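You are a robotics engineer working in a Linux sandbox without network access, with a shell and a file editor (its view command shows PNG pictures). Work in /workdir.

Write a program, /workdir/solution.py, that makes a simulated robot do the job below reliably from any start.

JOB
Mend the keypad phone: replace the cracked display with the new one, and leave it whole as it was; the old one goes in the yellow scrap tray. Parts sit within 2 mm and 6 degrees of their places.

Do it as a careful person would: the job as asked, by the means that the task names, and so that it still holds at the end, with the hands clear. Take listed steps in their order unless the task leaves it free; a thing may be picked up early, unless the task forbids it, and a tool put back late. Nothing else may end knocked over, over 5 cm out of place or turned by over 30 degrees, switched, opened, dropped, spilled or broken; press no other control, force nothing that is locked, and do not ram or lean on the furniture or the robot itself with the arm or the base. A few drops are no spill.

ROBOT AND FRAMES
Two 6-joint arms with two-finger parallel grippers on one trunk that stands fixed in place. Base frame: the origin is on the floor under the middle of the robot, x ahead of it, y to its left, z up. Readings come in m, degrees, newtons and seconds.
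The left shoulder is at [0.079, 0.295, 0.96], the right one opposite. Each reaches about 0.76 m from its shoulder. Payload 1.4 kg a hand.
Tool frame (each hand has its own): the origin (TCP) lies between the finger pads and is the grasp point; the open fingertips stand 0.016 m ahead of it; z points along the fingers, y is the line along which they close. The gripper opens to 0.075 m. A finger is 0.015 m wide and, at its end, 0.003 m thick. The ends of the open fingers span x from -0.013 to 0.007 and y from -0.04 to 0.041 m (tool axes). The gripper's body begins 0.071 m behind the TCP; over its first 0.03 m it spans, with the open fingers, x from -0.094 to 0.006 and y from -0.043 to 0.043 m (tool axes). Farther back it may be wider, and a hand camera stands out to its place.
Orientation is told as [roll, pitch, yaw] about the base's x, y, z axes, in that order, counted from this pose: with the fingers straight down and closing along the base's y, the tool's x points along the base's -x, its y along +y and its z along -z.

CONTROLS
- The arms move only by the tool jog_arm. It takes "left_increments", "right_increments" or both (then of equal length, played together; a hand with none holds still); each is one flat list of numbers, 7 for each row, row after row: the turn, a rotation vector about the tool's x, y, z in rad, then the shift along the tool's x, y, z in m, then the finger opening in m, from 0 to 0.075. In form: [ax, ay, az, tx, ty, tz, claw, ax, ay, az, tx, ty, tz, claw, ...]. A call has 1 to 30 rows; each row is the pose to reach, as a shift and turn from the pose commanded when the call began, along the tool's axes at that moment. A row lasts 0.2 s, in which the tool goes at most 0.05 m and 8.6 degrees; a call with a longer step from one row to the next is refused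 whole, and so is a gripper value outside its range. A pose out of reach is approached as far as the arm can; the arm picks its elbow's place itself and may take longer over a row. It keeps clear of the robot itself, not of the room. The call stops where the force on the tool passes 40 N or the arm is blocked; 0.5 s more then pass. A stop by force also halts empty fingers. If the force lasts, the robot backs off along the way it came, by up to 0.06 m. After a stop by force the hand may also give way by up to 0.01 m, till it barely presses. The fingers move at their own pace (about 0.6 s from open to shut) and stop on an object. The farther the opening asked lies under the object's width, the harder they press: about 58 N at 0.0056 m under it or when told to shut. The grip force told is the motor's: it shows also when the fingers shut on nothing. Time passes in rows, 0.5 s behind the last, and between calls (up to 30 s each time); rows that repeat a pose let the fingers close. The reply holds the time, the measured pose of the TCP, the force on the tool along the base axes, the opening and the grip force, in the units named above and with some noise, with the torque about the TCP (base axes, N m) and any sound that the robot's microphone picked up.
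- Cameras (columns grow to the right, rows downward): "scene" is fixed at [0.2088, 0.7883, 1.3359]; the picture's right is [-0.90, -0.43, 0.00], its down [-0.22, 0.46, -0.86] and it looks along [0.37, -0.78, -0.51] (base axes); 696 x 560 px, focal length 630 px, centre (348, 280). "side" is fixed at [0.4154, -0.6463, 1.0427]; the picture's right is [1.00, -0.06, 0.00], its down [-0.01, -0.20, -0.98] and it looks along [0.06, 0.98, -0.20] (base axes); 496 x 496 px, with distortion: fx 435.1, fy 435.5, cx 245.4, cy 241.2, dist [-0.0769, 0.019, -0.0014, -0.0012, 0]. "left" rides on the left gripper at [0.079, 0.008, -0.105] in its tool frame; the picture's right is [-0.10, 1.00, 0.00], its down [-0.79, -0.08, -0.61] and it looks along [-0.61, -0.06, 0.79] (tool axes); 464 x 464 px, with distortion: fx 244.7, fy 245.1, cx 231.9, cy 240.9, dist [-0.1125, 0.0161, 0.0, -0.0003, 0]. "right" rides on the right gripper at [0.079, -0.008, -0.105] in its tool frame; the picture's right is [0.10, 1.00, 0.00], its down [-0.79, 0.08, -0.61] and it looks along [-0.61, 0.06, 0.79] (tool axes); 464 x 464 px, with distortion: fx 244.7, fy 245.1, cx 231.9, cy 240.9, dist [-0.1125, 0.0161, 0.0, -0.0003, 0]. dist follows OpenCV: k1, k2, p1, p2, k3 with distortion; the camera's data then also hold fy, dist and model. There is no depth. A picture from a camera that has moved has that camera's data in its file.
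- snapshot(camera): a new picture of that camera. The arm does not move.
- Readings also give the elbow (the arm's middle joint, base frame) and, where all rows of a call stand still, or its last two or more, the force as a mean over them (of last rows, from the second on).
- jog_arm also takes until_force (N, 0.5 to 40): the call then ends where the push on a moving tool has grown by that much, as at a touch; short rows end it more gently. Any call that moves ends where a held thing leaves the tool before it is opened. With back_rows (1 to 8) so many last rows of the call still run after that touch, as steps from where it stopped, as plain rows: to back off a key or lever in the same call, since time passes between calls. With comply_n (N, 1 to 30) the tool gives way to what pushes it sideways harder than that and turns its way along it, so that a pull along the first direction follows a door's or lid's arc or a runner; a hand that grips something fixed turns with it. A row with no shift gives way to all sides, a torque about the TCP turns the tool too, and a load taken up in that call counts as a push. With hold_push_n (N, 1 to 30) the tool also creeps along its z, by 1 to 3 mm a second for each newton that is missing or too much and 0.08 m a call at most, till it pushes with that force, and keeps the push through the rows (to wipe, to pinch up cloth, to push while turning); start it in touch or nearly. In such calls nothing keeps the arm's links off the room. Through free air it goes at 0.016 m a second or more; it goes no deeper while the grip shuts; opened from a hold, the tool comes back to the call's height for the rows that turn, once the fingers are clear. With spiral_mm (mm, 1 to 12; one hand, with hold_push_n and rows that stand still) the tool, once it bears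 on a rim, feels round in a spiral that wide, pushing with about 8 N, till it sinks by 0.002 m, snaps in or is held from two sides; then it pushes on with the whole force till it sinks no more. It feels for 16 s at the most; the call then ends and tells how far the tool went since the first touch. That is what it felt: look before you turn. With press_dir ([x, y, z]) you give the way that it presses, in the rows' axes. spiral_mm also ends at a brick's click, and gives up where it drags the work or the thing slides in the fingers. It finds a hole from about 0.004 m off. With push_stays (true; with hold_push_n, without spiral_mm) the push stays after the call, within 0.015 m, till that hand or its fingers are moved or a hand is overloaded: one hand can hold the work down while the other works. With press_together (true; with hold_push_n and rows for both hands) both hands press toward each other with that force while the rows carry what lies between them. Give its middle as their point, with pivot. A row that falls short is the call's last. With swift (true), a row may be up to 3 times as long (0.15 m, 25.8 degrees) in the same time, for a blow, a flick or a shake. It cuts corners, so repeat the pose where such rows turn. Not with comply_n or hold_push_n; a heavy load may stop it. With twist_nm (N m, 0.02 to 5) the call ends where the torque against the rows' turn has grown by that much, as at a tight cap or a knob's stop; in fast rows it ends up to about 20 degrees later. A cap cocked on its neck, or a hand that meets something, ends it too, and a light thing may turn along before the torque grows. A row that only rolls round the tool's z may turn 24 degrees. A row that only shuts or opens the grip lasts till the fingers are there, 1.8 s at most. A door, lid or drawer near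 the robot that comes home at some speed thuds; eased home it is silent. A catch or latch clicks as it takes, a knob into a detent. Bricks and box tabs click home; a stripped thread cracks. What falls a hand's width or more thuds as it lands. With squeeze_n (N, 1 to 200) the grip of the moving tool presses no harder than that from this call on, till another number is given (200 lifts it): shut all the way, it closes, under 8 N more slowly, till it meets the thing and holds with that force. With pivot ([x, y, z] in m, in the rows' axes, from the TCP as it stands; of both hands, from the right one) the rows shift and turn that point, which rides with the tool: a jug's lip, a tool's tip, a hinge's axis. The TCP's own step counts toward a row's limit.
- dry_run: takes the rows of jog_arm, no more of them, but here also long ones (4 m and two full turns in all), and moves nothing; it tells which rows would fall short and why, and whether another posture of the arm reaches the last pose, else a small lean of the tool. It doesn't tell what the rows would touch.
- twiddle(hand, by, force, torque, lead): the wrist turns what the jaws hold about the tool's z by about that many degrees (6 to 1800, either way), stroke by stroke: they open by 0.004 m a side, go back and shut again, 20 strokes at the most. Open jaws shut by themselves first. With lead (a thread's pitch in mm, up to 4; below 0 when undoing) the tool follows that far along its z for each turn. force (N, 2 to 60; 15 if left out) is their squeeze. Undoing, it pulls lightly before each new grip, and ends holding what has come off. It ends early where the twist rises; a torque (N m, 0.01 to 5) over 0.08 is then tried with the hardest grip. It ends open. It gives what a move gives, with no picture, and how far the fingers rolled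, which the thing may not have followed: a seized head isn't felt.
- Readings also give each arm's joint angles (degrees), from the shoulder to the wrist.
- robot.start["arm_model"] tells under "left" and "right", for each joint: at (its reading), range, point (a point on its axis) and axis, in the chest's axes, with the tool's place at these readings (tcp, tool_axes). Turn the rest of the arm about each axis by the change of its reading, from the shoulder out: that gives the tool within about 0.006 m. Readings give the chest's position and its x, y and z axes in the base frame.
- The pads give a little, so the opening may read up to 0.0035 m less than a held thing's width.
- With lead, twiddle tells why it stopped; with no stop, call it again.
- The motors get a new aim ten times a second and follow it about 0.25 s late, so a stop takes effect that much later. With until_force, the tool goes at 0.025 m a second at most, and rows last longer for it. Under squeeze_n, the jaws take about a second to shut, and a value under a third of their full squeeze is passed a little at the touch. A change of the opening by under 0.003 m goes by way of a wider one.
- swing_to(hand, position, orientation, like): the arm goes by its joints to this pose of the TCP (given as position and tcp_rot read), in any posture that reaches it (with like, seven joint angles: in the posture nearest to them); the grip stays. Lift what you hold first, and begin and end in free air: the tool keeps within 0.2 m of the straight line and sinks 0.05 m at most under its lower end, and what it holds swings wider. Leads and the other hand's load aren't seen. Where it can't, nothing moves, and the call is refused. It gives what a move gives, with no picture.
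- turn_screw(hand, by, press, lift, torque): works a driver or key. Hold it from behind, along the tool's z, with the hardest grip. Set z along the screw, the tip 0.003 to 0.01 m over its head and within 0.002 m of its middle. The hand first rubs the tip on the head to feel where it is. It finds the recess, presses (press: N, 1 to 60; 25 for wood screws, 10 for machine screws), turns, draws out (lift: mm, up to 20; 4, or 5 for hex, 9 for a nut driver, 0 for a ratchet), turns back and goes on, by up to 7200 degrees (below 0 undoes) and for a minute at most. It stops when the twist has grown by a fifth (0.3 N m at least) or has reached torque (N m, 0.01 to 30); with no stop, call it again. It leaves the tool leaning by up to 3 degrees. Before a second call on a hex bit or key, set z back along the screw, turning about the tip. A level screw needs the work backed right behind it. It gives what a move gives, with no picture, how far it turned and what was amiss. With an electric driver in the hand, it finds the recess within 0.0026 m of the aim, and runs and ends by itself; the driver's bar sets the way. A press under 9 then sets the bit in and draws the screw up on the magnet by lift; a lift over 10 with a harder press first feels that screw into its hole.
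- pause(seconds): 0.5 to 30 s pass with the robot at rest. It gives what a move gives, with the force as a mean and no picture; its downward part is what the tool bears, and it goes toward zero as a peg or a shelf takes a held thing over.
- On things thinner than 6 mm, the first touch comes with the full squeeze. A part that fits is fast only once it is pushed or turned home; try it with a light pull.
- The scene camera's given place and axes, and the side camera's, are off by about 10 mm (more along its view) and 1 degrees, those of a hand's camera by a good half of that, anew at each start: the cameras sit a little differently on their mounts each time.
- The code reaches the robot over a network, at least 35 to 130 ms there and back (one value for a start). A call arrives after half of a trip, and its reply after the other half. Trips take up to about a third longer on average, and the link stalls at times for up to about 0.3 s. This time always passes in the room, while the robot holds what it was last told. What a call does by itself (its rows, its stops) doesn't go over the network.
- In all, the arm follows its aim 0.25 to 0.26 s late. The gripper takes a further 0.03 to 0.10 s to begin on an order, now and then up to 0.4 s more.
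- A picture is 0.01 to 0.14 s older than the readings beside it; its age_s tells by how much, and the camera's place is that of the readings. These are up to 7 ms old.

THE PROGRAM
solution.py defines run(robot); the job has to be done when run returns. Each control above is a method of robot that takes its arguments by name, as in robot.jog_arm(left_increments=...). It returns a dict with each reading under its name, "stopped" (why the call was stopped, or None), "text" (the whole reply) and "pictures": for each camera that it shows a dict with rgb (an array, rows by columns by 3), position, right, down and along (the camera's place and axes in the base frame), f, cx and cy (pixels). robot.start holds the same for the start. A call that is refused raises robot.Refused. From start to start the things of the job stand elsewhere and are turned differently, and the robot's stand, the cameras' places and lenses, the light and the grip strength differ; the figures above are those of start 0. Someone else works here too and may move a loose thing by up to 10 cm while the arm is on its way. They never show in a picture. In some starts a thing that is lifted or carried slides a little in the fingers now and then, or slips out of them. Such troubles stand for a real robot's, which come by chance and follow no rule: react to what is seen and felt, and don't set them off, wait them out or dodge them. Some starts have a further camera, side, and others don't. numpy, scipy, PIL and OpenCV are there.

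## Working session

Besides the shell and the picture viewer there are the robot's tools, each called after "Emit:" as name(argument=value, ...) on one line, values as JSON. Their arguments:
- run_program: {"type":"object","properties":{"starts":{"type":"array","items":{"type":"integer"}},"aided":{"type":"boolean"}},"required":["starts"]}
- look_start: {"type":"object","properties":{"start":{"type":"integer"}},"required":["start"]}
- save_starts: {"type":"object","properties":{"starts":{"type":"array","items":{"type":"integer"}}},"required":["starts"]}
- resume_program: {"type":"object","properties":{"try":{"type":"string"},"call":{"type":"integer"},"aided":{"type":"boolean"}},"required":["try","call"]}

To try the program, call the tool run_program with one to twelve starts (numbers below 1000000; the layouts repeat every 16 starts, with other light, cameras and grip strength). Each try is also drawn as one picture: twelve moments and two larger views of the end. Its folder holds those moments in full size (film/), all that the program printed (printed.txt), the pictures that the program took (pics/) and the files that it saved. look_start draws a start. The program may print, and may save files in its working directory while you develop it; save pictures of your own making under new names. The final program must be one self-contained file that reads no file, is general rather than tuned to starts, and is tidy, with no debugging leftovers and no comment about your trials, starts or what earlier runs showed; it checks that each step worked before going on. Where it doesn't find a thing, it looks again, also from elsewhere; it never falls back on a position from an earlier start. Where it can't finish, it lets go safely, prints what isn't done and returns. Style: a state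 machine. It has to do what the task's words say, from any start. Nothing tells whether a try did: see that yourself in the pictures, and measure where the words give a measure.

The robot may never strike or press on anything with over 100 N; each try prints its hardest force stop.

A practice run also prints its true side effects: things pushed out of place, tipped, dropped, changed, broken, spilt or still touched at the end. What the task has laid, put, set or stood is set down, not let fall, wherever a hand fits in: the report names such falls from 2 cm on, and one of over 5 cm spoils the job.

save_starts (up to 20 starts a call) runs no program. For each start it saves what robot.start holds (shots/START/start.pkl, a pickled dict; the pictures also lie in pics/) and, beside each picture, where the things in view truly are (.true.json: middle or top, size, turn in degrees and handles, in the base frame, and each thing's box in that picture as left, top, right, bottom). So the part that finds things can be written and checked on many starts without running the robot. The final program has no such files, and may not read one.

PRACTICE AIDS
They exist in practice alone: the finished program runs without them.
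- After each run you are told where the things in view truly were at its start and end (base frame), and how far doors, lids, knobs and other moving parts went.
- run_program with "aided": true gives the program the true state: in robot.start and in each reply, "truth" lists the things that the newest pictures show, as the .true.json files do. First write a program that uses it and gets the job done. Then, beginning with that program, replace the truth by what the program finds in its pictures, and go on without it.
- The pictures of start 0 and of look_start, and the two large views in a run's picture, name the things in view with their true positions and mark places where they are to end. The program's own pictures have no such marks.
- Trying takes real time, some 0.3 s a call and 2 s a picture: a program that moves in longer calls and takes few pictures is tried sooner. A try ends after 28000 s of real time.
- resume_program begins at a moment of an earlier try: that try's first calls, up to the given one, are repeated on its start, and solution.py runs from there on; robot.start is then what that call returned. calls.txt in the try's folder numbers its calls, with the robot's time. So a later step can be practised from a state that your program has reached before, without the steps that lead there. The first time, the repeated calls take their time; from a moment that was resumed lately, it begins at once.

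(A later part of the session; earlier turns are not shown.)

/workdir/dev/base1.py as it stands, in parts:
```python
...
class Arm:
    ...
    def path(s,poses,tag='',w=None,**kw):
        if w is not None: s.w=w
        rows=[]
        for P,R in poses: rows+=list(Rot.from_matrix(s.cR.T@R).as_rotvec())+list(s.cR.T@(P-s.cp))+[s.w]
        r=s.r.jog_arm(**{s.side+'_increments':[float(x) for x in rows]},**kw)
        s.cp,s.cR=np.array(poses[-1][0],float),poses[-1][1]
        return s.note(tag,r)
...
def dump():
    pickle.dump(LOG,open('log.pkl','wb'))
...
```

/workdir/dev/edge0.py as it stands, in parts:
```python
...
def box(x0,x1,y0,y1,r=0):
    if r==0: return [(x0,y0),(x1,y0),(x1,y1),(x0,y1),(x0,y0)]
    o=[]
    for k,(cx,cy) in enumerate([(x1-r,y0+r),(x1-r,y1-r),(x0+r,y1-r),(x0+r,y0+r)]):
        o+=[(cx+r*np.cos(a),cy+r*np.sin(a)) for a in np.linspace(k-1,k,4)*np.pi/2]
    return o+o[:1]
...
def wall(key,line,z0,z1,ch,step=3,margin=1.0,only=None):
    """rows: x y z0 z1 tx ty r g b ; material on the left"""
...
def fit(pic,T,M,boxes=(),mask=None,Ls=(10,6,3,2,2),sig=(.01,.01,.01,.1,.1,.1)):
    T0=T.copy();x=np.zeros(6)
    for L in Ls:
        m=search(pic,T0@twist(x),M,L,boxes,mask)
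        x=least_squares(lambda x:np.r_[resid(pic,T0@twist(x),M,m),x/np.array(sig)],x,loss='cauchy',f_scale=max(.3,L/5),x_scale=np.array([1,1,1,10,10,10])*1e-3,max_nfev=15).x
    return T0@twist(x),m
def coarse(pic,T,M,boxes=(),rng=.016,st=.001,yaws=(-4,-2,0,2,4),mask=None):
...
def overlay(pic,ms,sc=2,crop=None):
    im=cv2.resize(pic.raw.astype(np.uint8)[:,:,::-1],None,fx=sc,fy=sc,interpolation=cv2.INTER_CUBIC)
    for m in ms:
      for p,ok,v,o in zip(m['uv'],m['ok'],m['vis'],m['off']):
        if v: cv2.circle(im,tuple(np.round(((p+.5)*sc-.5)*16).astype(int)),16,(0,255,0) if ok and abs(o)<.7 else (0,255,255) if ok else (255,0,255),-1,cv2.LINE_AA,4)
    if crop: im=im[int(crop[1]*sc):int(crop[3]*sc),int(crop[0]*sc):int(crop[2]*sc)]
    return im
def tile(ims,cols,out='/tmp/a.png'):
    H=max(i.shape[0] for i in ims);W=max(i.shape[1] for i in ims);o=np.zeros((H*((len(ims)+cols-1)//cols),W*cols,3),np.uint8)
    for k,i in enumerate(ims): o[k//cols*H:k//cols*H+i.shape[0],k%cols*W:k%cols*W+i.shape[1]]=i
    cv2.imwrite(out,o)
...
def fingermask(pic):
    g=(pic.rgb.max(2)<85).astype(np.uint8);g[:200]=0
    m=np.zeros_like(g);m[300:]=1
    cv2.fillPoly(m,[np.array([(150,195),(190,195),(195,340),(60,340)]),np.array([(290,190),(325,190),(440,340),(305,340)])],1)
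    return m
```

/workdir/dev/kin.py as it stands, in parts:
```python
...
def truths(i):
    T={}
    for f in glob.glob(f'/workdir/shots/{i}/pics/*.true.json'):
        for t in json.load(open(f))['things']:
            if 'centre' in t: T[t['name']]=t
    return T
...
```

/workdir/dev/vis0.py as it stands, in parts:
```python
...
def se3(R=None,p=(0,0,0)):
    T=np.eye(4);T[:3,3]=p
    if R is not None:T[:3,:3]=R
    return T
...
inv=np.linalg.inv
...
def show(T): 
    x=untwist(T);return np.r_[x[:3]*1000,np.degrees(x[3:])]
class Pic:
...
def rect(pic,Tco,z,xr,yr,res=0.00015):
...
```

View /tmp/a.png

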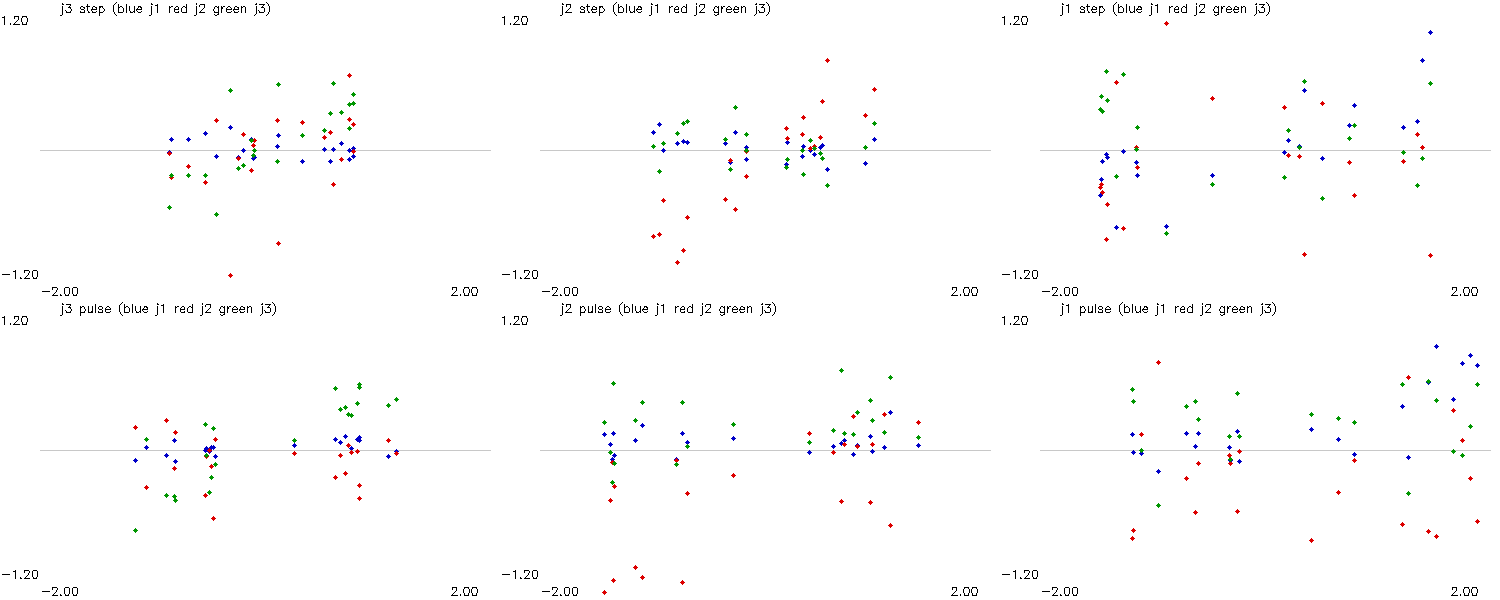

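```bash
cd /workdir; ls; ls dev; wc -l dev/*.py; cat dev/base1.py; cat dev/kin_inc.py
```

```text
dev
pics
runs
shots
solution.py
start0
base0.py
base1.py
edge0.py
f1.py
f2.py
id1.py
id2.py
id3.py
id4.py
id5.py
id6.py
id7.py
kin.py
kin_inc.py
m1.py
m2.py
m3.py
m4.py
m5.py
m6.py
mont.py
plot.py
vis0.py
   37 dev/base0.py
   39 dev/base1.py
  107 dev/edge0.py
   11 dev/f1.py
   35 dev/f2.py
   13 dev/id1.py
   17 dev/id2.py
   14 dev/id3.py
    9 dev/id4.py
   15 dev/id5.py
   16 dev/id6.py
    8 dev/id7.py
   54 dev/kin.py
   28 dev/kin_inc.py
   14 dev/m1.py
   29 dev/m2.py
   16 dev/m3.py
   16 dev/m4.py
   14 dev/m5.py
    9 dev/m6.py
   16 dev/mont.py
   19 dev/plot.py
   44 dev/vis0.py
  580 total
import numpy as np, cv2, pickle, time, os
from scipy.spatial.transform import Rotation as Rot
R0=np.diag([-1.,1,-1])
def rpy2R(a): return Rot.from_euler('xyz',a,degrees=True).as_matrix()@R0
def R2rpy(R): return Rot.from_matrix(R@R0).as_euler('xyz',degrees=True)
LOG=[]
class Arm:
    def __init__(s,robot,side):
        s.r=robot;s.side=side;s.last=robot.start;s.w=min(s.last[side+'_width'],0.075)
        s.cp,s.cR=s.pose()
    def pose(s):
        return np.array(s.last[s.side+'_position']),rpy2R(s.last[s.side+'_tcp_rot'])
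    def note(s,tag,r):
        s.last=r;sd=s.side;p,R=s.pose()
        say(tag,'t',r['time_s'],np.round(p*1000,1),r[sd+'_tcp_rot'],'err',np.round((p-s.cp)*1000,1),np.round(np.degrees(Rot.from_matrix(R@s.cR.T).as_rotvec()),1),'q',r[sd+'_joint angles'],'F',r[sd+'_wrist_force'],'w',r[sd+'_width'],r[sd+'_gripper_force'],r['stopped'])
        LOG.append((tag,r,s.cp.copy(),s.cR.copy()))
        return r
    def path(s,poses,tag='',w=None,**kw):
        if w is not None: s.w=w
        rows=[]
        for P,R in poses: rows+=list(Rot.from_matrix(s.cR.T@R).as_rotvec())+list(s.cR.T@(P-s.cp))+[s.w]
        r=s.r.jog_arm(**{s.side+'_increments':[float(x) for x in rows]},**kw)
        s.cp,s.cR=np.array(poses[-1][0],float),poses[-1][1]
        return s.note(tag,r)
    def cmd(s,P,R=None,n=None,hold=0,**kw):
        R=s.cR if R is None else R;P=np.array(P,float)
        d=P-s.cp;a=Rot.from_matrix(R@s.cR.T).as_rotvec()
        if n is None: n=int(max(1,np.ceil(np.linalg.norm(d)/0.03),np.ceil(np.linalg.norm(a)/0.1)))
        return s.path([(s.cp+d*i/n,Rot.from_rotvec(a*i/n).as_matrix()@s.cR) for i in list(range(1,n+1))+[n]*hold],**kw)
    def pause(s,t,tag='pause'): return s.note(tag,s.r.pause(seconds=t))
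    def snap(s,tag,cam=None):
        r=s.r.snapshot(camera=cam or s.side);LOG.append((tag,r,s.cp.copy(),s.cR.copy()));return r
def truth(r,name):
    for t in r['truth']:
        if t['name']==name and 'centre' in t: return t
def dump():
    pickle.dump(LOG,open('log.pkl','wb'))
def say(*a):
    with open('say.txt','a') as f: print(*a,file=f)
class Kin:
    def __init__(s,start,side):
        m=start['arm_model'][side];s.idx=[0,1,3,4,5,6]
        s.at=np.array(m['at'])[s.idx];s.rng=np.array(m['range'])[s.idx]
        c=np.array(start['chest position']);A=np.array(start['chest axes']).T
        s.pt=np.array(m['point'])[s.idx]@A.T+c;s.ax=np.array(m['axis'])[s.idx]@A.T
        s.ax/=np.linalg.norm(s.ax,axis=1)[:,None]
        s.tcp=A@np.array(m['tcp'])+c;s.R=A@np.array(m['tool_axes']).T
    def fk(s,q):
        R=np.eye(3);t=np.zeros(3);ax=[];pt=[]
        for i in range(6):
            ax.append(R@s.ax[i]);pt.append(R@s.pt[i]+t)
            Q=Rot.from_rotvec(s.ax[i]*np.radians(q[i]-s.at[i])).as_matrix()
            t=R@(s.pt[i]-Q@s.pt[i])+t;R=R@Q
        p=R@s.tcp+t;ax=np.array(ax);pt=np.array(pt)
        J=np.vstack([np.cross(ax,p-pt).T,ax.T])
        return p,R@s.R,J
    def ik(s,p,R,q=None):
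        q=s.at.copy() if q is None else np.array(q,float)
        for i in range(60):
            pp,RR,J=s.fk(q)
            e=np.r_[p-pp,Rot.from_matrix(R@RR.T).as_rotvec()*0.3]
            if np.linalg.norm(e)<1e-6:break
            J=J*np.array([1,1,1,.3,.3,.3])[:,None]
            d=np.degrees(np.linalg.solve(J.T@J+1e-4*np.eye(6),J.T@e))
            d*=min(1,15/np.abs(d).max())
            q=np.clip(q+d,s.rng[:,0],s.rng[:,1])
        return q,np.linalg.norm(e)
```

```bash
cd /workdir; cat dev/vis0.py; cat dev/edge0.py
```

```text
import numpy as np,cv2,json,pickle,glob
from scipy.spatial.transform import Rotation as Rot
from scipy.ndimage import map_coordinates,gaussian_filter
from scipy.optimize import least_squares
np.set_printoptions(precision=2,suppress=True,linewidth=170)
def se3(R=None,p=(0,0,0)):
    T=np.eye(4);T[:3,3]=p
    if R is not None:T[:3,:3]=R
    return T
def twist(x): return se3(Rot.from_rotvec(x[3:6]).as_matrix(),x[:3])
def untwist(T): return np.r_[T[:3,3],Rot.from_matrix(T[:3,:3]).as_rotvec()]
inv=np.linalg.inv
def app(T,P): return np.asarray(P)@T[:3,:3].T+T[:3,3]
def show(T): 
    x=untwist(T);return np.r_[x[:3]*1000,np.degrees(x[3:])]
class Pic:
    def __init__(s,d):
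        if isinstance(d,str):
            f=d;d=json.load(open(f.replace('.png','.json')));d['rgb']=cv2.imread(f)[:,:,::-1]
        s.rgb=np.asarray(d['rgb']).astype(np.float32);s.f=np.array([d['f'],d.get('fy',d['f'])]);s.c=np.array([d['cx'],d['cy']])-0.5
        px=s.rgb[:280].reshape(-1,3);sm=px.sum(1)+1;ch=px/sm[:,None];k=(sm>250)&(np.abs(ch-1/3).max(1)<.09);s.raw=s.rgb;s.rgb=s.rgb*(180/np.median(px[k],0))
        s.dist=np.array(d.get('dist',[0]*5),float)
        u,_,vt=np.linalg.svd(np.array([d['right'],d['down'],d['along']]).T);s.T=se3(u@vt,d['position'])
    def proj(s,P):
        x,y=P[...,0]/P[...,2],P[...,1]/P[...,2];r=x*x+y*y;k1,k2,p1,p2,k3=s.dist;g=1+r*(k1+r*(k2+r*k3))
        return np.stack([x*g+2*p1*x*y+p2*(r+2*x*x),y*g+p1*(r+2*y*y)+2*p2*x*y],-1)*s.f+s.c
    def ray(s,uv):
        K=np.array([[s.f[0],0,s.c[0]],[0,s.f[1],s.c[1]],[0,0,1]])
        n=cv2.undistortPointsIter(np.array(uv,float).reshape(-1,1,2),K,s.dist,None,None,(3,30,1e-6)).reshape(-1,2)
        return np.c_[n,np.ones(len(n))]
def rect(pic,Tco,z,xr,yr,res=0.00015):
    # x runs right, y runs up
    xs=np.arange(xr[0],xr[1],res);ys=np.arange(yr[1],yr[0],-res)
    X,Y=np.meshgrid(xs,ys);uv=pic.proj(app(Tco,np.stack([X,Y,X*0+z],-1))).astype(np.float32)
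    im=np.clip(cv2.remap(pic.raw,uv[...,0],uv[...,1],cv2.INTER_CUBIC),0,255).astype(np.uint8)[:,:,::-1].copy()
    for m in range(int(np.ceil(xr[0]*200)),int(xr[1]*200)+1):
        u=int(round((m/200-xr[0])/res));cv2.line(im,(u,0),(u,8),(255,0,255));cv2.line(im,(u,len(ys)-8),(u,len(ys)),(255,0,255))
        if m%2==0:cv2.putText(im,str(m*5),(u-8,20),0,.35,(255,0,255))
        for n in range(int(np.ceil(yr[0]*100)),int(yr[1]*100)+1):
            if m%2==0: cv2.circle(im,(u,int(round((yr[1]-n/100)/res))),1,(255,255,0),-1)
    for m in range(int(np.ceil(yr[0]*200)),int(yr[1]*200)+1):
        v=int(round((yr[1]-m/200)/res));cv2.line(im,(0,v),(8,v),(255,0,255))
        if m%2==0:cv2.putText(im,str(m*5),(10,v+4),0,.35,(255,0,255))
    return im
from vis0 import *
BLUE=np.array([-2,0,2.])-.05;DARK=-np.ones(3)/3;LIGHT=np.ones(3)/3;RED=np.array([1,-.5,-.5]);GREEN=np.array([-.75,1,-.25])
TOP=-1000
def box(x0,x1,y0,y1,r=0):
    if r==0: return [(x0,y0),(x1,y0),(x1,y1),(x0,y1),(x0,y0)]
    o=[]
    for k,(cx,cy) in enumerate([(x1-r,y0+r),(x1-r,y1-r),(x0+r,y1-r),(x0+r,y0+r)]):
        o+=[(cx+r*np.cos(a),cy+r*np.sin(a)) for a in np.linspace(k-1,k,4)*np.pi/2]
    return o+o[:1]
def circle(x,y,r): return [(x+r*np.cos(a),y+r*np.sin(a)) for a in np.linspace(0,2*np.pi,13)]
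CNT={}
def wall(key,line,z0,z1,ch,step=3,margin=1.0,only=None):
    """rows: x y z0 z1 tx ty r g b ; material on the left"""
    line=np.array(line,float);out=[]
    for k,(a,b) in enumerate(zip(line,line[1:])):
        if only is not None and k not in only: continue
        L=np.linalg.norm(b-a);n=CNT.setdefault((key,k),max(1,int((L-2*margin)/step)+1))
        s=np.linspace(margin,L-margin,n) if n>1 else np.array([L/2])
        t=(b-a)/max(L,1e-9)
        for u in s: out.append(np.r_[(a+t*u)/1000,z0/1000,z1/1000,t,ch])
    return np.array(out)
def edges(M,Tco):
    eye=inv(Tco)[:3,3];n=np.c_[M[:,5],-M[:,4]]
    facing=((eye[:2]-M[:,:2])*n).sum(1)>0
    return np.c_[M[:,:2],np.where(facing&(M[:,2]>-.5),M[:,2],M[:,3])],np.c_[M[:,4:6],M[:,9] if M.shape[1]>9 else 0*facing]
def hidden(P,eye,boxes):
    h=np.zeros(len(P),bool)
    for b in boxes:
        b=np.array(b,float).reshape(3,2)/1000;d=eye-P
        with np.errstate(all='ignore'):
            a=(b[:,0]-P)/d;c=(b[:,1]-P)/d
        lo=np.minimum(a,c).max(1);hi=np.maximum(a,c).min(1)
        h|=(hi>lo)&(hi>0.01)&(lo>-1e-3)
    return h
def search(pic,Tco,M,L,boxes=(),mask=None,thr=3):
    P,t=edges(M,Tco);uv=pic.proj(app(Tco,P));d=pic.proj(app(Tco,P+t*1e-4))-uv;d/=np.linalg.norm(d,axis=1)[:,None]
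    n=np.c_[d[:,1],-d[:,0]]   # towards the material (camera above)
    s=np.arange(-L-1,L+1.01,0.5)
    g=uv[:,None,None]+n[:,None,None]*s[None,:,None,None]+d[:,None,None]*np.array([-1.5,0,1.5])[None,None,:,None]
    v=np.stack([map_coordinates(pic.rgb[...,c],[g[...,1],g[...,0]],order=1,mode='nearest').mean(2) for c in range(3)],-1)
    v=(v*M[:,None,6:9]).sum(-1);gr=(v[:,3:]-v[:,:-3])/1.5;sm=(s[3:]+s[:-3])/2
    pk=(gr[:,1:-1]>=gr[:,:-2])&(gr[:,1:-1]>=gr[:,2:])
    sc=np.where(pk,gr[:,1:-1]*np.exp(-.5*(sm[1:-1]/L)**2),0);k=sc.argmax(1)+1;i=np.arange(len(k))
    a,b,c=gr[i,k-1],gr[i,k],gr[i,k+1];off=sm[k]+0.25*(a-c)/np.minimum(a-2*b+c,-1e-6)
    H,W=pic.rgb.shape[:2]
    vis=(uv>3).all(1)&(uv[:,0]<W-4)&(uv[:,1]<H-4)&~hidden(P,inv(Tco)[:3,3],boxes)&(app(Tco,P)[:,2]>.02)
    eye=inv(Tco)[:3,3];vis&=~((M[:,2]<-.5)&(((eye[:2]-M[:,:2])*np.c_[M[:,5],-M[:,4]]).sum(1)>0.1*(eye[2]-M[:,3])))
    if mask is not None: vis&=mask[np.clip(uv[:,1].astype(int),0,H-1),np.clip(uv[:,0].astype(int),0,W-1)]==0
    ok=vis&(sc.max(1)>0)&(b>thr)
    return dict(uv=uv,n=n,q=uv+n*off[:,None],ok=ok,vis=vis,g=b,off=off)
def resid(pic,Tco,M,m):
    P,_=edges(M,Tco);return (((pic.proj(app(Tco,P))-m['q'])*m['n']).sum(1))[m['ok']]
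def fit(pic,T,M,boxes=(),mask=None,Ls=(10,6,3,2,2),sig=(.01,.01,.01,.1,.1,.1)):
    T0=T.copy();x=np.zeros(6)
    for L in Ls:
        m=search(pic,T0@twist(x),M,L,boxes,mask)
        x=least_squares(lambda x:np.r_[resid(pic,T0@twist(x),M,m),x/np.array(sig)],x,loss='cauchy',f_scale=max(.3,L/5),x_scale=np.array([1,1,1,10,10,10])*1e-3,max_nfev=15).x
    return T0@twist(x),m
def coarse(pic,T,M,boxes=(),rng=.016,st=.001,yaws=(-4,-2,0,2,4),mask=None):
    P,t=edges(M,T);m=search(pic,T,M,2,boxes,mask);v=m['vis'];P=P[v];n=m['n'][v];w=M[v,6:9]
    im=gaussian_filter(pic.rgb,(1.2,1.2,0));gy,gx=np.gradient(im,axis=(0,1));H,W=im.shape[:2]
    g=np.arange(-rng,rng+1e-9,st);D=np.stack(np.meshgrid(g,g,[0]),-1).reshape(-1,3);best=(-1,None)
    for y in yaws:
        Q=P@Rot.from_euler('z',y,degrees=True).as_matrix().T
        uv=np.round(pic.proj(app(T,Q[None]+D[:,None]))).astype(int);u=np.clip(uv[...,0],0,W-1);vv=np.clip(uv[...,1],0,H-1)
        s=np.clip((gx[vv,u]*w).sum(-1)*n[:,0]+(gy[vv,u]*w).sum(-1)*n[:,1],-3,8).mean(1)
        k=s.argmax()
        if s[k]>best[0]:best=(s[k],T@twist(np.r_[D[k],0,0,np.radians(y)]))
    return best[1],best[0]
def overlay(pic,ms,sc=2,crop=None):
    im=cv2.resize(pic.raw.astype(np.uint8)[:,:,::-1],None,fx=sc,fy=sc,interpolation=cv2.INTER_CUBIC)
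    for m in ms:
      for p,ok,v,o in zip(m['uv'],m['ok'],m['vis'],m['off']):
        if v: cv2.circle(im,tuple(np.round(((p+.5)*sc-.5)*16).astype(int)),16,(0,255,0) if ok and abs(o)<.7 else (0,255,255) if ok else (255,0,255),-1,cv2.LINE_AA,4)
    if crop: im=im[int(crop[1]*sc):int(crop[3]*sc),int(crop[0]*sc):int(crop[2]*sc)]
    return im
def tile(ims,cols,out='/tmp/a.png'):
    H=max(i.shape[0] for i in ims);W=max(i.shape[1] for i in ims);o=np.zeros((H*((len(ims)+cols-1)//cols),W*cols,3),np.uint8)
    for k,i in enumerate(ims): o[k//cols*H:k//cols*H+i.shape[0],k%cols*W:k%cols*W+i.shape[1]]=i
    cv2.imwrite(out,o)
def bundle(views,model,par,free,its=(3,2,2),psig=3):
    """views: [pic,T,boxes,mask]; model(par,i)->M"""
    par=dict(par);p0=np.array([par[k] for k in free],float)
    for L in its:
        ms=[search(v[0],v[1],model(par,i),L,v[2],v[3]) for i,v in enumerate(views)]
        for it in range(4):
            n=len(free);N=n+6*len(views);A=np.zeros((N,N));b=np.zeros(N);rs=[]
            for i,(v,m) in enumerate(zip(views,ms)):
                M=model(par,i);r=resid(v[0],v[1],M,m);J=np.zeros((len(r),N));rs.append(r)
                for j,k in enumerate(free): J[:,j]=(resid(v[0],v[1],model({**par,k:par[k]+.01},i),m)-r)/.01
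                for j in range(6): J[:,n+6*i+j]=(resid(v[0],v[1]@twist(np.eye(6)[j]*1e-5),M,m)-r)/1e-5
                J[np.abs(J[:,:n]).max(1)>30 if n else slice(0)]=0;J[np.abs(J[:,n:]).max(1)>2e4]=0
                w=1/(1+(r/.35)**2);A+=J.T@(J*w[:,None]);b+=J.T@(w*r)
            A[:n,:n]+=np.eye(n)/psig**2*.1;b[:n]+=(np.array([par[k] for k in free])-p0)/psig**2*.1
            A[n:,n:]+=np.eye(N-n)*10
            d=-np.linalg.solve(A,b)
            for j,k in enumerate(free):par[k]+=d[j]
            for i,v in enumerate(views):v[1]=v[1]@twist(d[n+6*i:n+6*i+6])
    sd=np.sqrt(np.diag(np.linalg.inv(A)))[:n]*.4
    print('mad',[round(float(np.median(np.abs(r))),2) for r in rs])
    print(', '.join(f'{k}={par[k]:.2f}({s:.2f})' for k,s in zip(free,sd)))
    return par,ms
def fingermask(pic):
    g=(pic.rgb.max(2)<85).astype(np.uint8);g[:200]=0
    m=np.zeros_like(g);m[300:]=1
    cv2.fillPoly(m,[np.array([(150,195),(190,195),(195,340),(60,340)]),np.array([(290,190),(325,190),(440,340),(305,340)])],1)
    return m
```

```bash
cd /workdir; cat dev/m2.py; cat dev/m3.py; cat dev/f2.py; cat dev/mont.py; cat dev/kin.py
```

```text
import sys;sys.path.insert(0,'dev')
from edge0 import *
from kin import truths
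par=dict(x0=-92.5,x1=92.5,w=45,h=8,tx=12,ty=67,th=4,by=57,bz=6.5,br=4.8,cl=56,cw=24,cr=8,cz0=34,cz1=40.5,ox0=-58.5,ox1=-56.5,oy=22,oz=30,kx=-22,kpx=7,kpy=11,kl=2.9,kw=4.8,kz=43,bx=0,tc=0)
def model(p,i=0):
    globals().update(p)
    o=[wall('p1',[(tc+tx+3,-w),(x1,-w),(x1,w),(tc+tx+3,w)],TOP,h,BLUE,4,3),wall('p2',[(tc-tx-3,w),(x0,w),(x0,12)],TOP,h,BLUE,4,3),wall('p3',[(x0,-12),(x0,-w),(tc-tx-3,-w)],TOP,h,BLUE,4,3),
     wall('t1',[(tc+tx,w+4),(tc+tx,ty),(tc-tx,ty),(tc-tx,w+4)],TOP,th,BLUE,3,2),wall('t2',[(tc-tx,-w-4),(tc-tx,-ty),(tc+tx,-ty),(tc+tx,-w-4)],TOP,th,BLUE,3,2),
     wall('b1',circle(bx,by,br),bz,bz,LIGHT),wall('b2',circle(bx,-by,br),bz,bz,LIGHT),
     wall('c',box(-cl,cl,-cw,cw,cr),cz0,cz1,RED,4,only=[0,1,2,3,4,5,6,7,8,9,10,12,13,14,15])]
    for a in range(6):
        for b in (-1,0,1):
            if a==4 and b:continue
            cx=kx+(a-2.5)*kpx;cy=b*kpy
            o.append(wall(('k',a,b),box(cx-kl,cx+kl,cy-kw,cy+kw),kz,kz,LIGHT,5,2.5))
    return np.vstack(o)
BOX=[(-55,55,-23,23,10,41),(-74,-58,-27,27,10,31),(58,74,-27,27,10,31),(-100,-86,-9,9,12,30),(-90,86,-44,44,0,7)]
if __name__=='__main__':
  views=[]
  for run,st,fs in(('003_start1',1,[3,6,10]),('009_start3',3,[2,5,8,10,13,16,18])):
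    c=truths(st)['red front cover']['centre']
    for f in glob.glob(f'runs/{run}/pics/*left.png'):
        if int(f.split('/')[-1][:3]) not in fs and not(st==3 and int(f.split('/')[-1][:3]) in(3,)):continue
        pic=Pic(f);T0=inv(pic.T)@se3(None,[c[0],c[1],.74]);mk=fingermask(pic);M=model(par)
        T,s=coarse(pic,T0,M[:-128],BOX,mask=mk);T,m=fit(pic,T,M[:-128],BOX,mk);T,m=fit(pic,T,M,BOX,mk,Ls=(2,2))
        print(f,round(s,1),show(inv(T0)@T),m['ok'].sum(),m['vis'].sum());views.append([pic,T,BOX,mk])
  par,ms=bundle(views,model,par,[k for k in par if k not in('kpx','kpy','kz','ox0','ox1','oy','oz','bx','tc')],its=(3,3,2,2,2))
  pickle.dump((par,[(v[0],v[1]) for v in views]),open('/tmp/m2.pkl','wb'))
  tile([overlay(v[0],[m],1.7,(60,0,420,300)) for v,m in list(zip(views,ms))[:6]],3)
import sys;sys.path.insert(0,'dev')
from m2 import *
p,vs=pickle.load(open('/tmp/m2.pkl','rb'))
views=[[a,b,BOX,fingermask(a)] for a,b in vs]


for i in (0,1,2,3,5,6,7,8,9,14,15):
    pic=Pic(f'shots/{i}/pics/000_scene.png');c=truths(i)['red front cover']['centre'];T0=inv(pic.T)@se3(None,[c[0],c[1],.74]);M=model(p)[:-128]
    T,s=coarse(pic,T0,M,BOX,rng=.04,st=.002,yaws=(-2,0,2));T,m=fit(pic,T,M,BOX,Ls=(5,3,2,2));print(i,round(s,1),show(inv(T0)@T),m['ok'].sum(),m['vis'].sum());views.append([pic,T,BOX,None])
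mod=lambda p,i:model(p) if i<10 else model(p)[:-128]
free=[k for k in p if k not in('cl','kz','ox0','ox1','oy','oz','kpx','kpy','bx','tc')]
p,ms=bundle(views,mod,p,free,its=(4,3,2,2,2))
p,ms=bundle(views,mod,p,free+['kz','cl','bx','tc'],its=(2,2))
pickle.dump((p,[(v[0],v[1]) for v in views]),open('/tmp/m3.pkl','wb'))
for v in views[:10]: print(show(v[0].T@v[1]))
tile([overlay(v[0],[m],1.7,(60,0,420,300)) for v,m in list(zip(views,ms))[3:6]],3)
import sys;sys.path.insert(0,'dev')
from edge0 import *
from kin import *
from base1 import rpy2R
fp=dict(xa=5.5,za=16,t=2,xb=-6,xc=-45,zc=-22,xd=6,yd=9,zd=-8,xe=6,ye=25,ze=-38)
def fmodel(p,w):
    globals().update(p);rows=[]
    line=np.array([(xe,ye,ze),(xd,yd,zd),(xa,t,za),(xa,0,za),(xb,0,za),(xc,0,zc)],float)
    for sg in(1,-1):
        L=(line+[0,w*500,0])*[1,sg,1]
        for a,b,n in zip(L,L[1:],(12,12,2,6,14)):
            d=(b-a)/np.linalg.norm(b-a)*sg
            for s in (np.linspace(.12,.88,n) if n>2 else(.45,.55)):
                P=(a+(b-a)*s)/1000;rows.append(np.r_[P,P[2],d[:2],DARK,d[2]])
    return np.array(rows)
def tool(st,side): return se3(rpy2R(st[side+'_tcp_rot']),st[side+'_position'])
def fcoarse(a,T,M):
    best=(-1,None);m=search(a,T,M,2);n=m['n'];P,_=edges(M,T)
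    im=gaussian_filter(a.rgb.mean(2),1.2);gy,gx=np.gradient(im);g=np.arange(-.014,.0141,.001)
    D=np.stack(np.meshgrid(g,g,g[::2]),-1).reshape(-1,3)
    uv=np.round(a.proj(app(T,P)[None]+D[:,None])).astype(int).clip(0,463);u,v=uv[...,0],uv[...,1]
    s=np.clip(-gx[v,u]*n[:,0]-gy[v,u]*n[:,1],-5,15).mean(1);k=s.argmax()
    return se3(None,D[k])@T,s[k]
if __name__=='__main__':
  views=[];W=[];T0s=[]
  for i in range(16):
    st=start(i)
    for side in('left','right'):
        a=Pic(st['pictures'][side]);T0=inv(a.T)@tool(st,side);w=st[side+'_width'];w=.075;M=fmodel(fp,w)
        T,s=fcoarse(a,T0,M);T,m=fit(a,T,M,Ls=(8,4),sig=(.01,.01,.01,.003,.003,.003));views.append([a,T,(),None]);W.append(w);T0s.append(T0)
  for L in range(2):
    fp,ms=bundle(views,lambda p,i:fmodel(p,W[i]),fp,[k for k in fp if k not in('xa','za','zc','xd','xe','ze')],its=(6,4,3) if L==0 else (2,2))
  E=np.array([show(inv(T0)@v[1]) for v,T0 in zip(views,T0s)]);print(E[:8],E[::2].mean(0),E[1::2].mean(0),E.std(0))
  pickle.dump((fp,[(v[0],v[1]) for v in views],T0s),open('/tmp/f2.pkl','wb'))
  tile([overlay(v[0],[m],2,(60,180,430,370)) for v,m in list(zip(views,ms))[2:6]],2)
import sys,cv2,numpy as np
# usage: mont.py out cols scale [crop x0,y0,x1,y1|-] files...
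out,cols,sc,crop=sys.argv[1],int(sys.argv[2]),float(sys.argv[3]),sys.argv[4]
ims=[]
for f in sys.argv[5:]:
    im=cv2.imread(f)
    if crop!='-':
        x0,y0,x1,y1=map(int,crop.split(','));im=im[y0:y1,x0:x1]
    im=cv2.resize(im,None,fx=sc,fy=sc,interpolation=cv2.INTER_CUBIC if sc>=1 else cv2.INTER_AREA)
    cv2.putText(im,'/'.join(f.split('/')[1:]).replace('/pics','')[-34:],(3,12),0,0.42,(255,0,255),1)
    ims.append(im)
H=max(i.shape[0] for i in ims);W=max(i.shape[1] for i in ims)
rows=(len(ims)+cols-1)//cols
o=np.zeros((H*rows,W*cols,3),np.uint8)
for k,i in enumerate(ims): o[k//cols*H:k//cols*H+i.shape[0],k%cols*W:k%cols*W+i.shape[1]]=i
cv2.imwrite(out,o)
import numpy as np,pickle,json,glob
from scipy.spatial.transform import Rotation as Rot
from scipy.optimize import least_squares
R0=np.diag([-1.,1,-1])
class Kin:
    def __init__(s,start,side):
        m=start['arm_model'][side];s.idx=[0,1,3,4,5,6]
        s.at=np.array(m['at'])[s.idx];s.rng=np.array(m['range'])[s.idx]
        c=np.array(start['chest position']);A=np.array(start['chest axes']).T
        s.pt=np.array(m['point'])[s.idx]@A.T+c;s.ax=np.array(m['axis'])[s.idx]@A.T
        s.ax/=np.linalg.norm(s.ax,axis=1)[:,None]
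        s.tcp=A@np.array(m['tcp'])+c;s.R=A@np.array(m['tool_axes']).T
    def fk(s,q):
        R=np.eye(3);t=np.zeros(3);ax=[];pt=[]
        for i in range(6):
            ax.append(R@s.ax[i]);pt.append(R@s.pt[i]+t)
            Q=Rot.from_rotvec(s.ax[i]*np.radians(q[i]-s.at[i])).as_matrix()
            t=R@(s.pt[i]-Q@s.pt[i])+t;R=R@Q
        p=R@s.tcp+t;ax=np.array(ax);pt=np.array(pt)
        J=np.vstack([np.cross(ax,p-pt).T,ax.T])
        return p,R@s.R,J
    def ik(s,p,R,q=None):
        q=s.at.copy() if q is None else np.array(q,float)
        for i in range(60):
            pp,RR,J=s.fk(q)
            e=np.r_[p-pp,Rot.from_matrix(R@RR.T).as_rotvec()*0.3]
            if np.linalg.norm(e)<1e-6:break
            J=J*np.array([1,1,1,.3,.3,.3])[:,None]
            d=np.degrees(np.linalg.solve(J.T@J+1e-4*np.eye(6),J.T@e))
            d*=min(1,15/np.abs(d).max())
            q=np.clip(q+d,s.rng[:,0],s.rng[:,1])
        return q,np.linalg.norm(e)
def truths(i):
    T={}
    for f in glob.glob(f'/workdir/shots/{i}/pics/*.true.json'):
        for t in json.load(open(f))['things']:
            if 'centre' in t: T[t['name']]=t
    return T
def start(i): return pickle.load(open(f'/workdir/shots/{i}/start.pkl','rb'))
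if __name__=='__main__':
    for i in range(16):
        st=start(i);T=truths(i);out=f'{i:2d}'
        for side in('left','right'):
            K=Kin(st,side);out+=' | '+side
            for n,yw in(('cracked display',1),('new display',1),('yellow scrap tray',0),('green ribbed mat',1)):
                c=np.array(T[n]['centre']);best=None
                yaw=T[n]['yaw']+90 if yw else np.degrees(np.arctan2(c[1]-K.pt[0][1],c[0]-K.pt[0][0]))
                for tilt in range(0,80,5):
                    R=Rot.from_euler('xyz',[0,-tilt,yaw],degrees=True).as_matrix()@R0
                    p=np.array([c[0],c[1],0.78 if n[0]=='c' else 0.755])-R[:,2]*0.016
                    q,e=K.ik(p,R)
                    if e<1e-4 and q[2]>25: best=(tilt,int(q[2]));break
                out+=f' {n[:4]}:{best}'
        print(out)
```

View /workdir/start0/pics/000_scene.png

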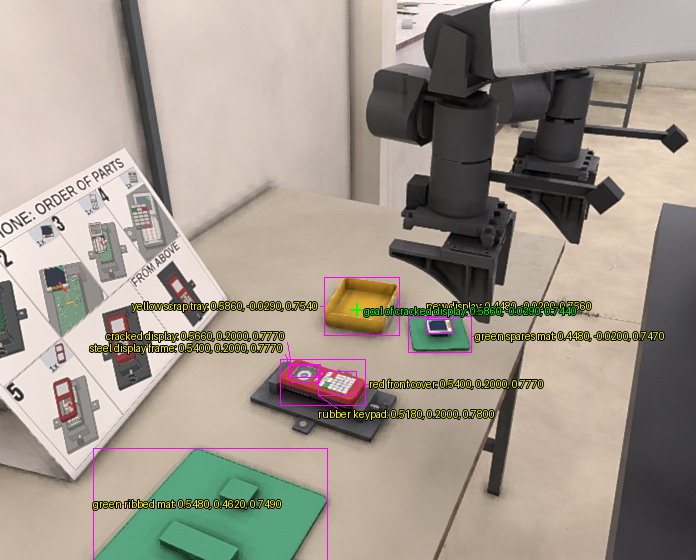

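```bash
cd /workdir; ls runs/003_start1/pics runs/009_start3/pics | grep png; cat runs/003_start1/calls.txt | head -40; python3 dev/mont.py /tmp/a.png 3 1 - runs/003_start1/pics/0{03,06,10}_left.png runs/009_start3/pics/0{24,30,35}_left.png; cat shots/1/pics/000_scene.true.json
```

```text
000_left.png
000_right.png
000_scene.png
000_side.png
003_left.png
006_left.png
010_left.png
012_left.png
014_left.png
017_left.png
019_left.png
000_left.png
000_right.png
000_scene.png
000_side.png
003_left.png
005_left.png
008_left.png
010_left.png
013_left.png
016_left.png
018_left.png
022_left.png
024_left.png
027_left.png
030_left.png
033_left.png
035_left.png
1 1.9 s jog_arm
2 2.7 s jog_arm
3 2.7 s snapshot
4 3.7 s jog_arm
5 4.5 s jog_arm
6 4.5 s snapshot
7 5.3 s jog_arm
8 6.1 s jog_arm
9 6.2 s snapshot
10 7.8 s jog_arm
11 7.8 s snapshot
12 9.6 s jog_arm
13 9.7 s snapshot
14 11.4 s jog_arm
15 11.5 s snapshot
16 13.3 s jog_arm
17 13.3 s snapshot
{"time_s": 0.0, "things": [{"name": "rubber keypad", "centre": [0.468, 0.2, 0.78], "size": [0.036, 0.046, 0.007], "yaw": -90.0, "tilt": 0, "foot_top_z": [0.776, 0.783], "box": [357, 309, 387, 326]}, {"name": "new display", "centre": [0.38, 0.077, 0.756], "size": [0.034, 0.036, 0.004], "yaw": -109.0, "tilt": 0, "foot_top_z": [0.754, 0.758], "box": [294, 382, 328, 409]}, {"name": "steel display frame", "centre": [0.49, 0.2, 0.777], "size": [0.04, 0.1, 0.005], "yaw": -90.0, "tilt": 0, "foot_top_z": [0.775, 0.78], "box": [395, 310, 417, 324]}, {"name": "red front cover", "centre": [0.49, 0.2, 0.777], "size": [0.048, 0.112, 0.009], "yaw": -90.0, "tilt": 0, "foot_top_z": [0.773, 0.782], "box": [349, 306, 426, 333]}, {"name": "cracked display", "centre": [0.516, 0.2, 0.777], "size": [0.034, 0.036, 0.004], "yaw": -90.0, "tilt": 0, "foot_top_z": [0.775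, 0.779], "box": [395, 311, 417, 325]}, {"name": "yellow scrap tray", "top": [0.542, 0.03, 0.744], "size": [0.11, 0.09], "yaw": -105.0}, {"name": "green spares mat", "centre": [0.38, 0.077, 0.747], "size": [0.09, 0.09, 0.014], "yaw": -109.0, "tilt": 0, "foot_top_z": [0.74, 0.754], "box": [270, 370, 351, 436]}, {"name": "green ribbed mat", "centre": [0.435, 0.454, 0.749], "size": [0.23, 0.19, 0.018], "yaw": -104.0, "tilt": 0, "foot_top_z": [0.74, 0.758], "box": [282, 195, 408, 284]}, {"name": "yellow scrap tray", "centre": [0.542, 0.03, 0.754], "size": [0.12, 0.1, 0.028], "yaw": -105.0, "tilt": 0, "foot_top_z": [0.74, 0.768], "box": [388, 376, 478, 473]}]}
```

View /tmp/a.png

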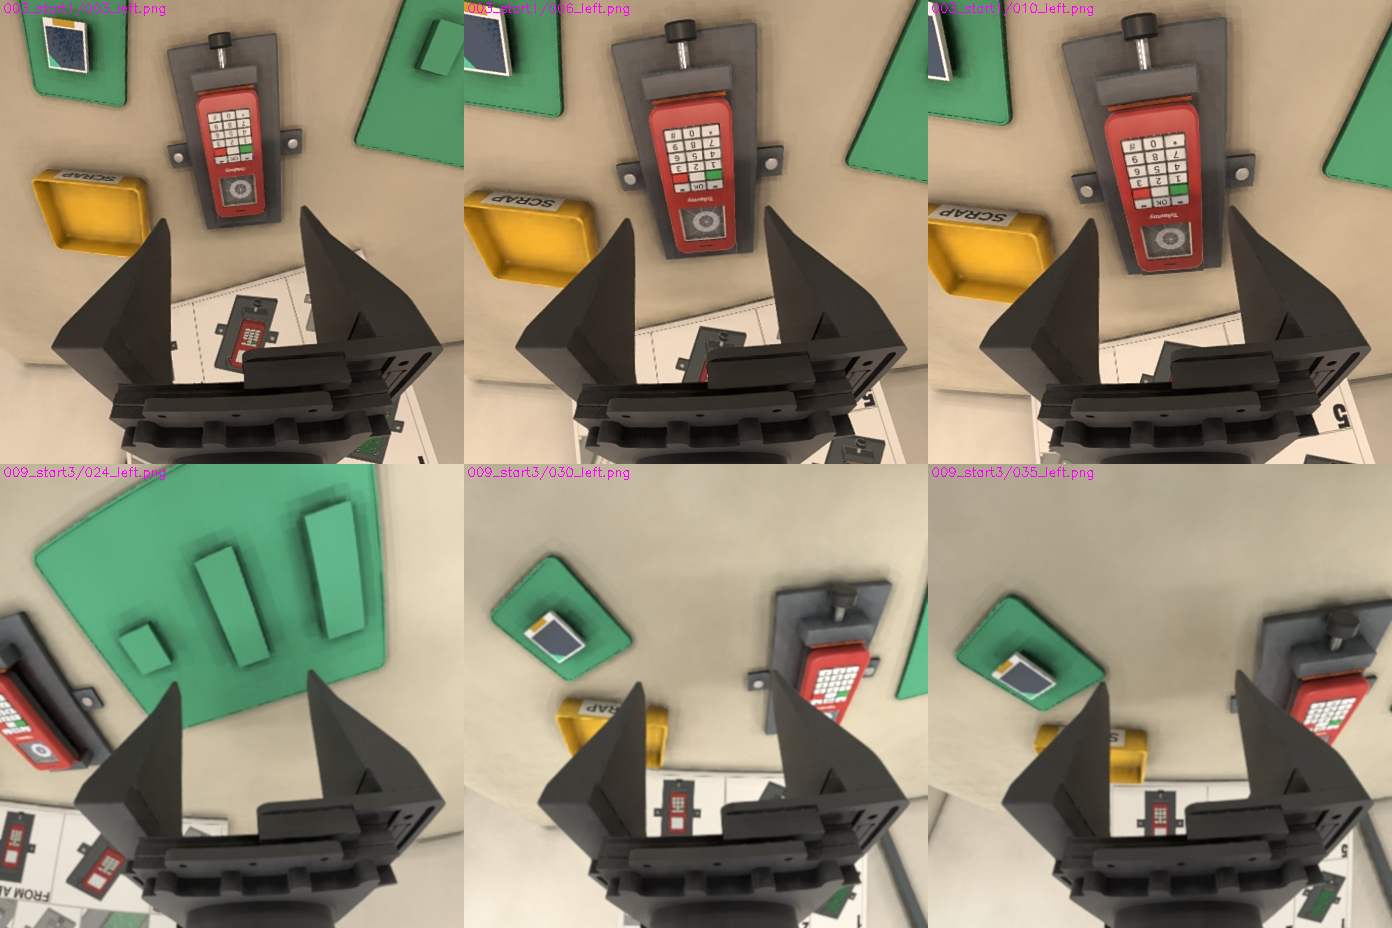

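```bash
cd /workdir; cat > dev/r1.py <<'E'
import sys;sys.path.insert(0,'dev')
from edge0 import *
from kin import truths
def pose(t): return se3(Rot.from_euler('z',t['yaw']+90,degrees=True).as_matrix(),[t['centre'][0],t['centre'][1],.74])
if __name__=='__main__':
  tr=truths(3);print(tr['green ribbed mat'])
  ims=[];views=[]
  for f in (22,24,27):
    pic=Pic(f'runs/009_start3/pics/{f:03d}_left.png');T0=inv(pic.T)@pose(tr['green ribbed mat']);mk=fingermask(pic)
    M=wall('m',box(-95,95,-115,115,5),0,3,GREEN,6)
    T,s=coarse(pic,T0,M,mask=mk,rng=.025,st=.002);T,m=fit(pic,T,M,mask=mk);print(s,show(inv(T0)@T),m['ok'].sum(),m['vis'].sum())
    ims.append(rect(pic,T,.018,(-.1,.1),(-.12,.12),.0004));views.append((pic,T));ims.append(overlay(pic,[m],1.1))
  tile(ims[::2]+ims[1::2],3);pickle.dump(views,open('/tmp/r1.pkl','wb'))
E
python3 dev/r1.py
```

```text
{'name': 'green ribbed mat', 'centre': [0.383, 0.407, 0.749], 'size': [0.23, 0.19, 0.018], 'yaw': -78.0, 'tilt': 0, 'foot_top_z': [0.74, 0.758], 'box': [255, 55, 443, 235]}
7.566929785294473 [-3.77  1.54 -1.5  -1.2   1.66  3.93] 104 104
7.735455125312277 [-3.07  1.84  0.31 -0.46  1.63  3.92] 93 93
7.571788133597492 [-0.89 -1.2   0.48 -1.37  1.53  4.14] 88 88
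```

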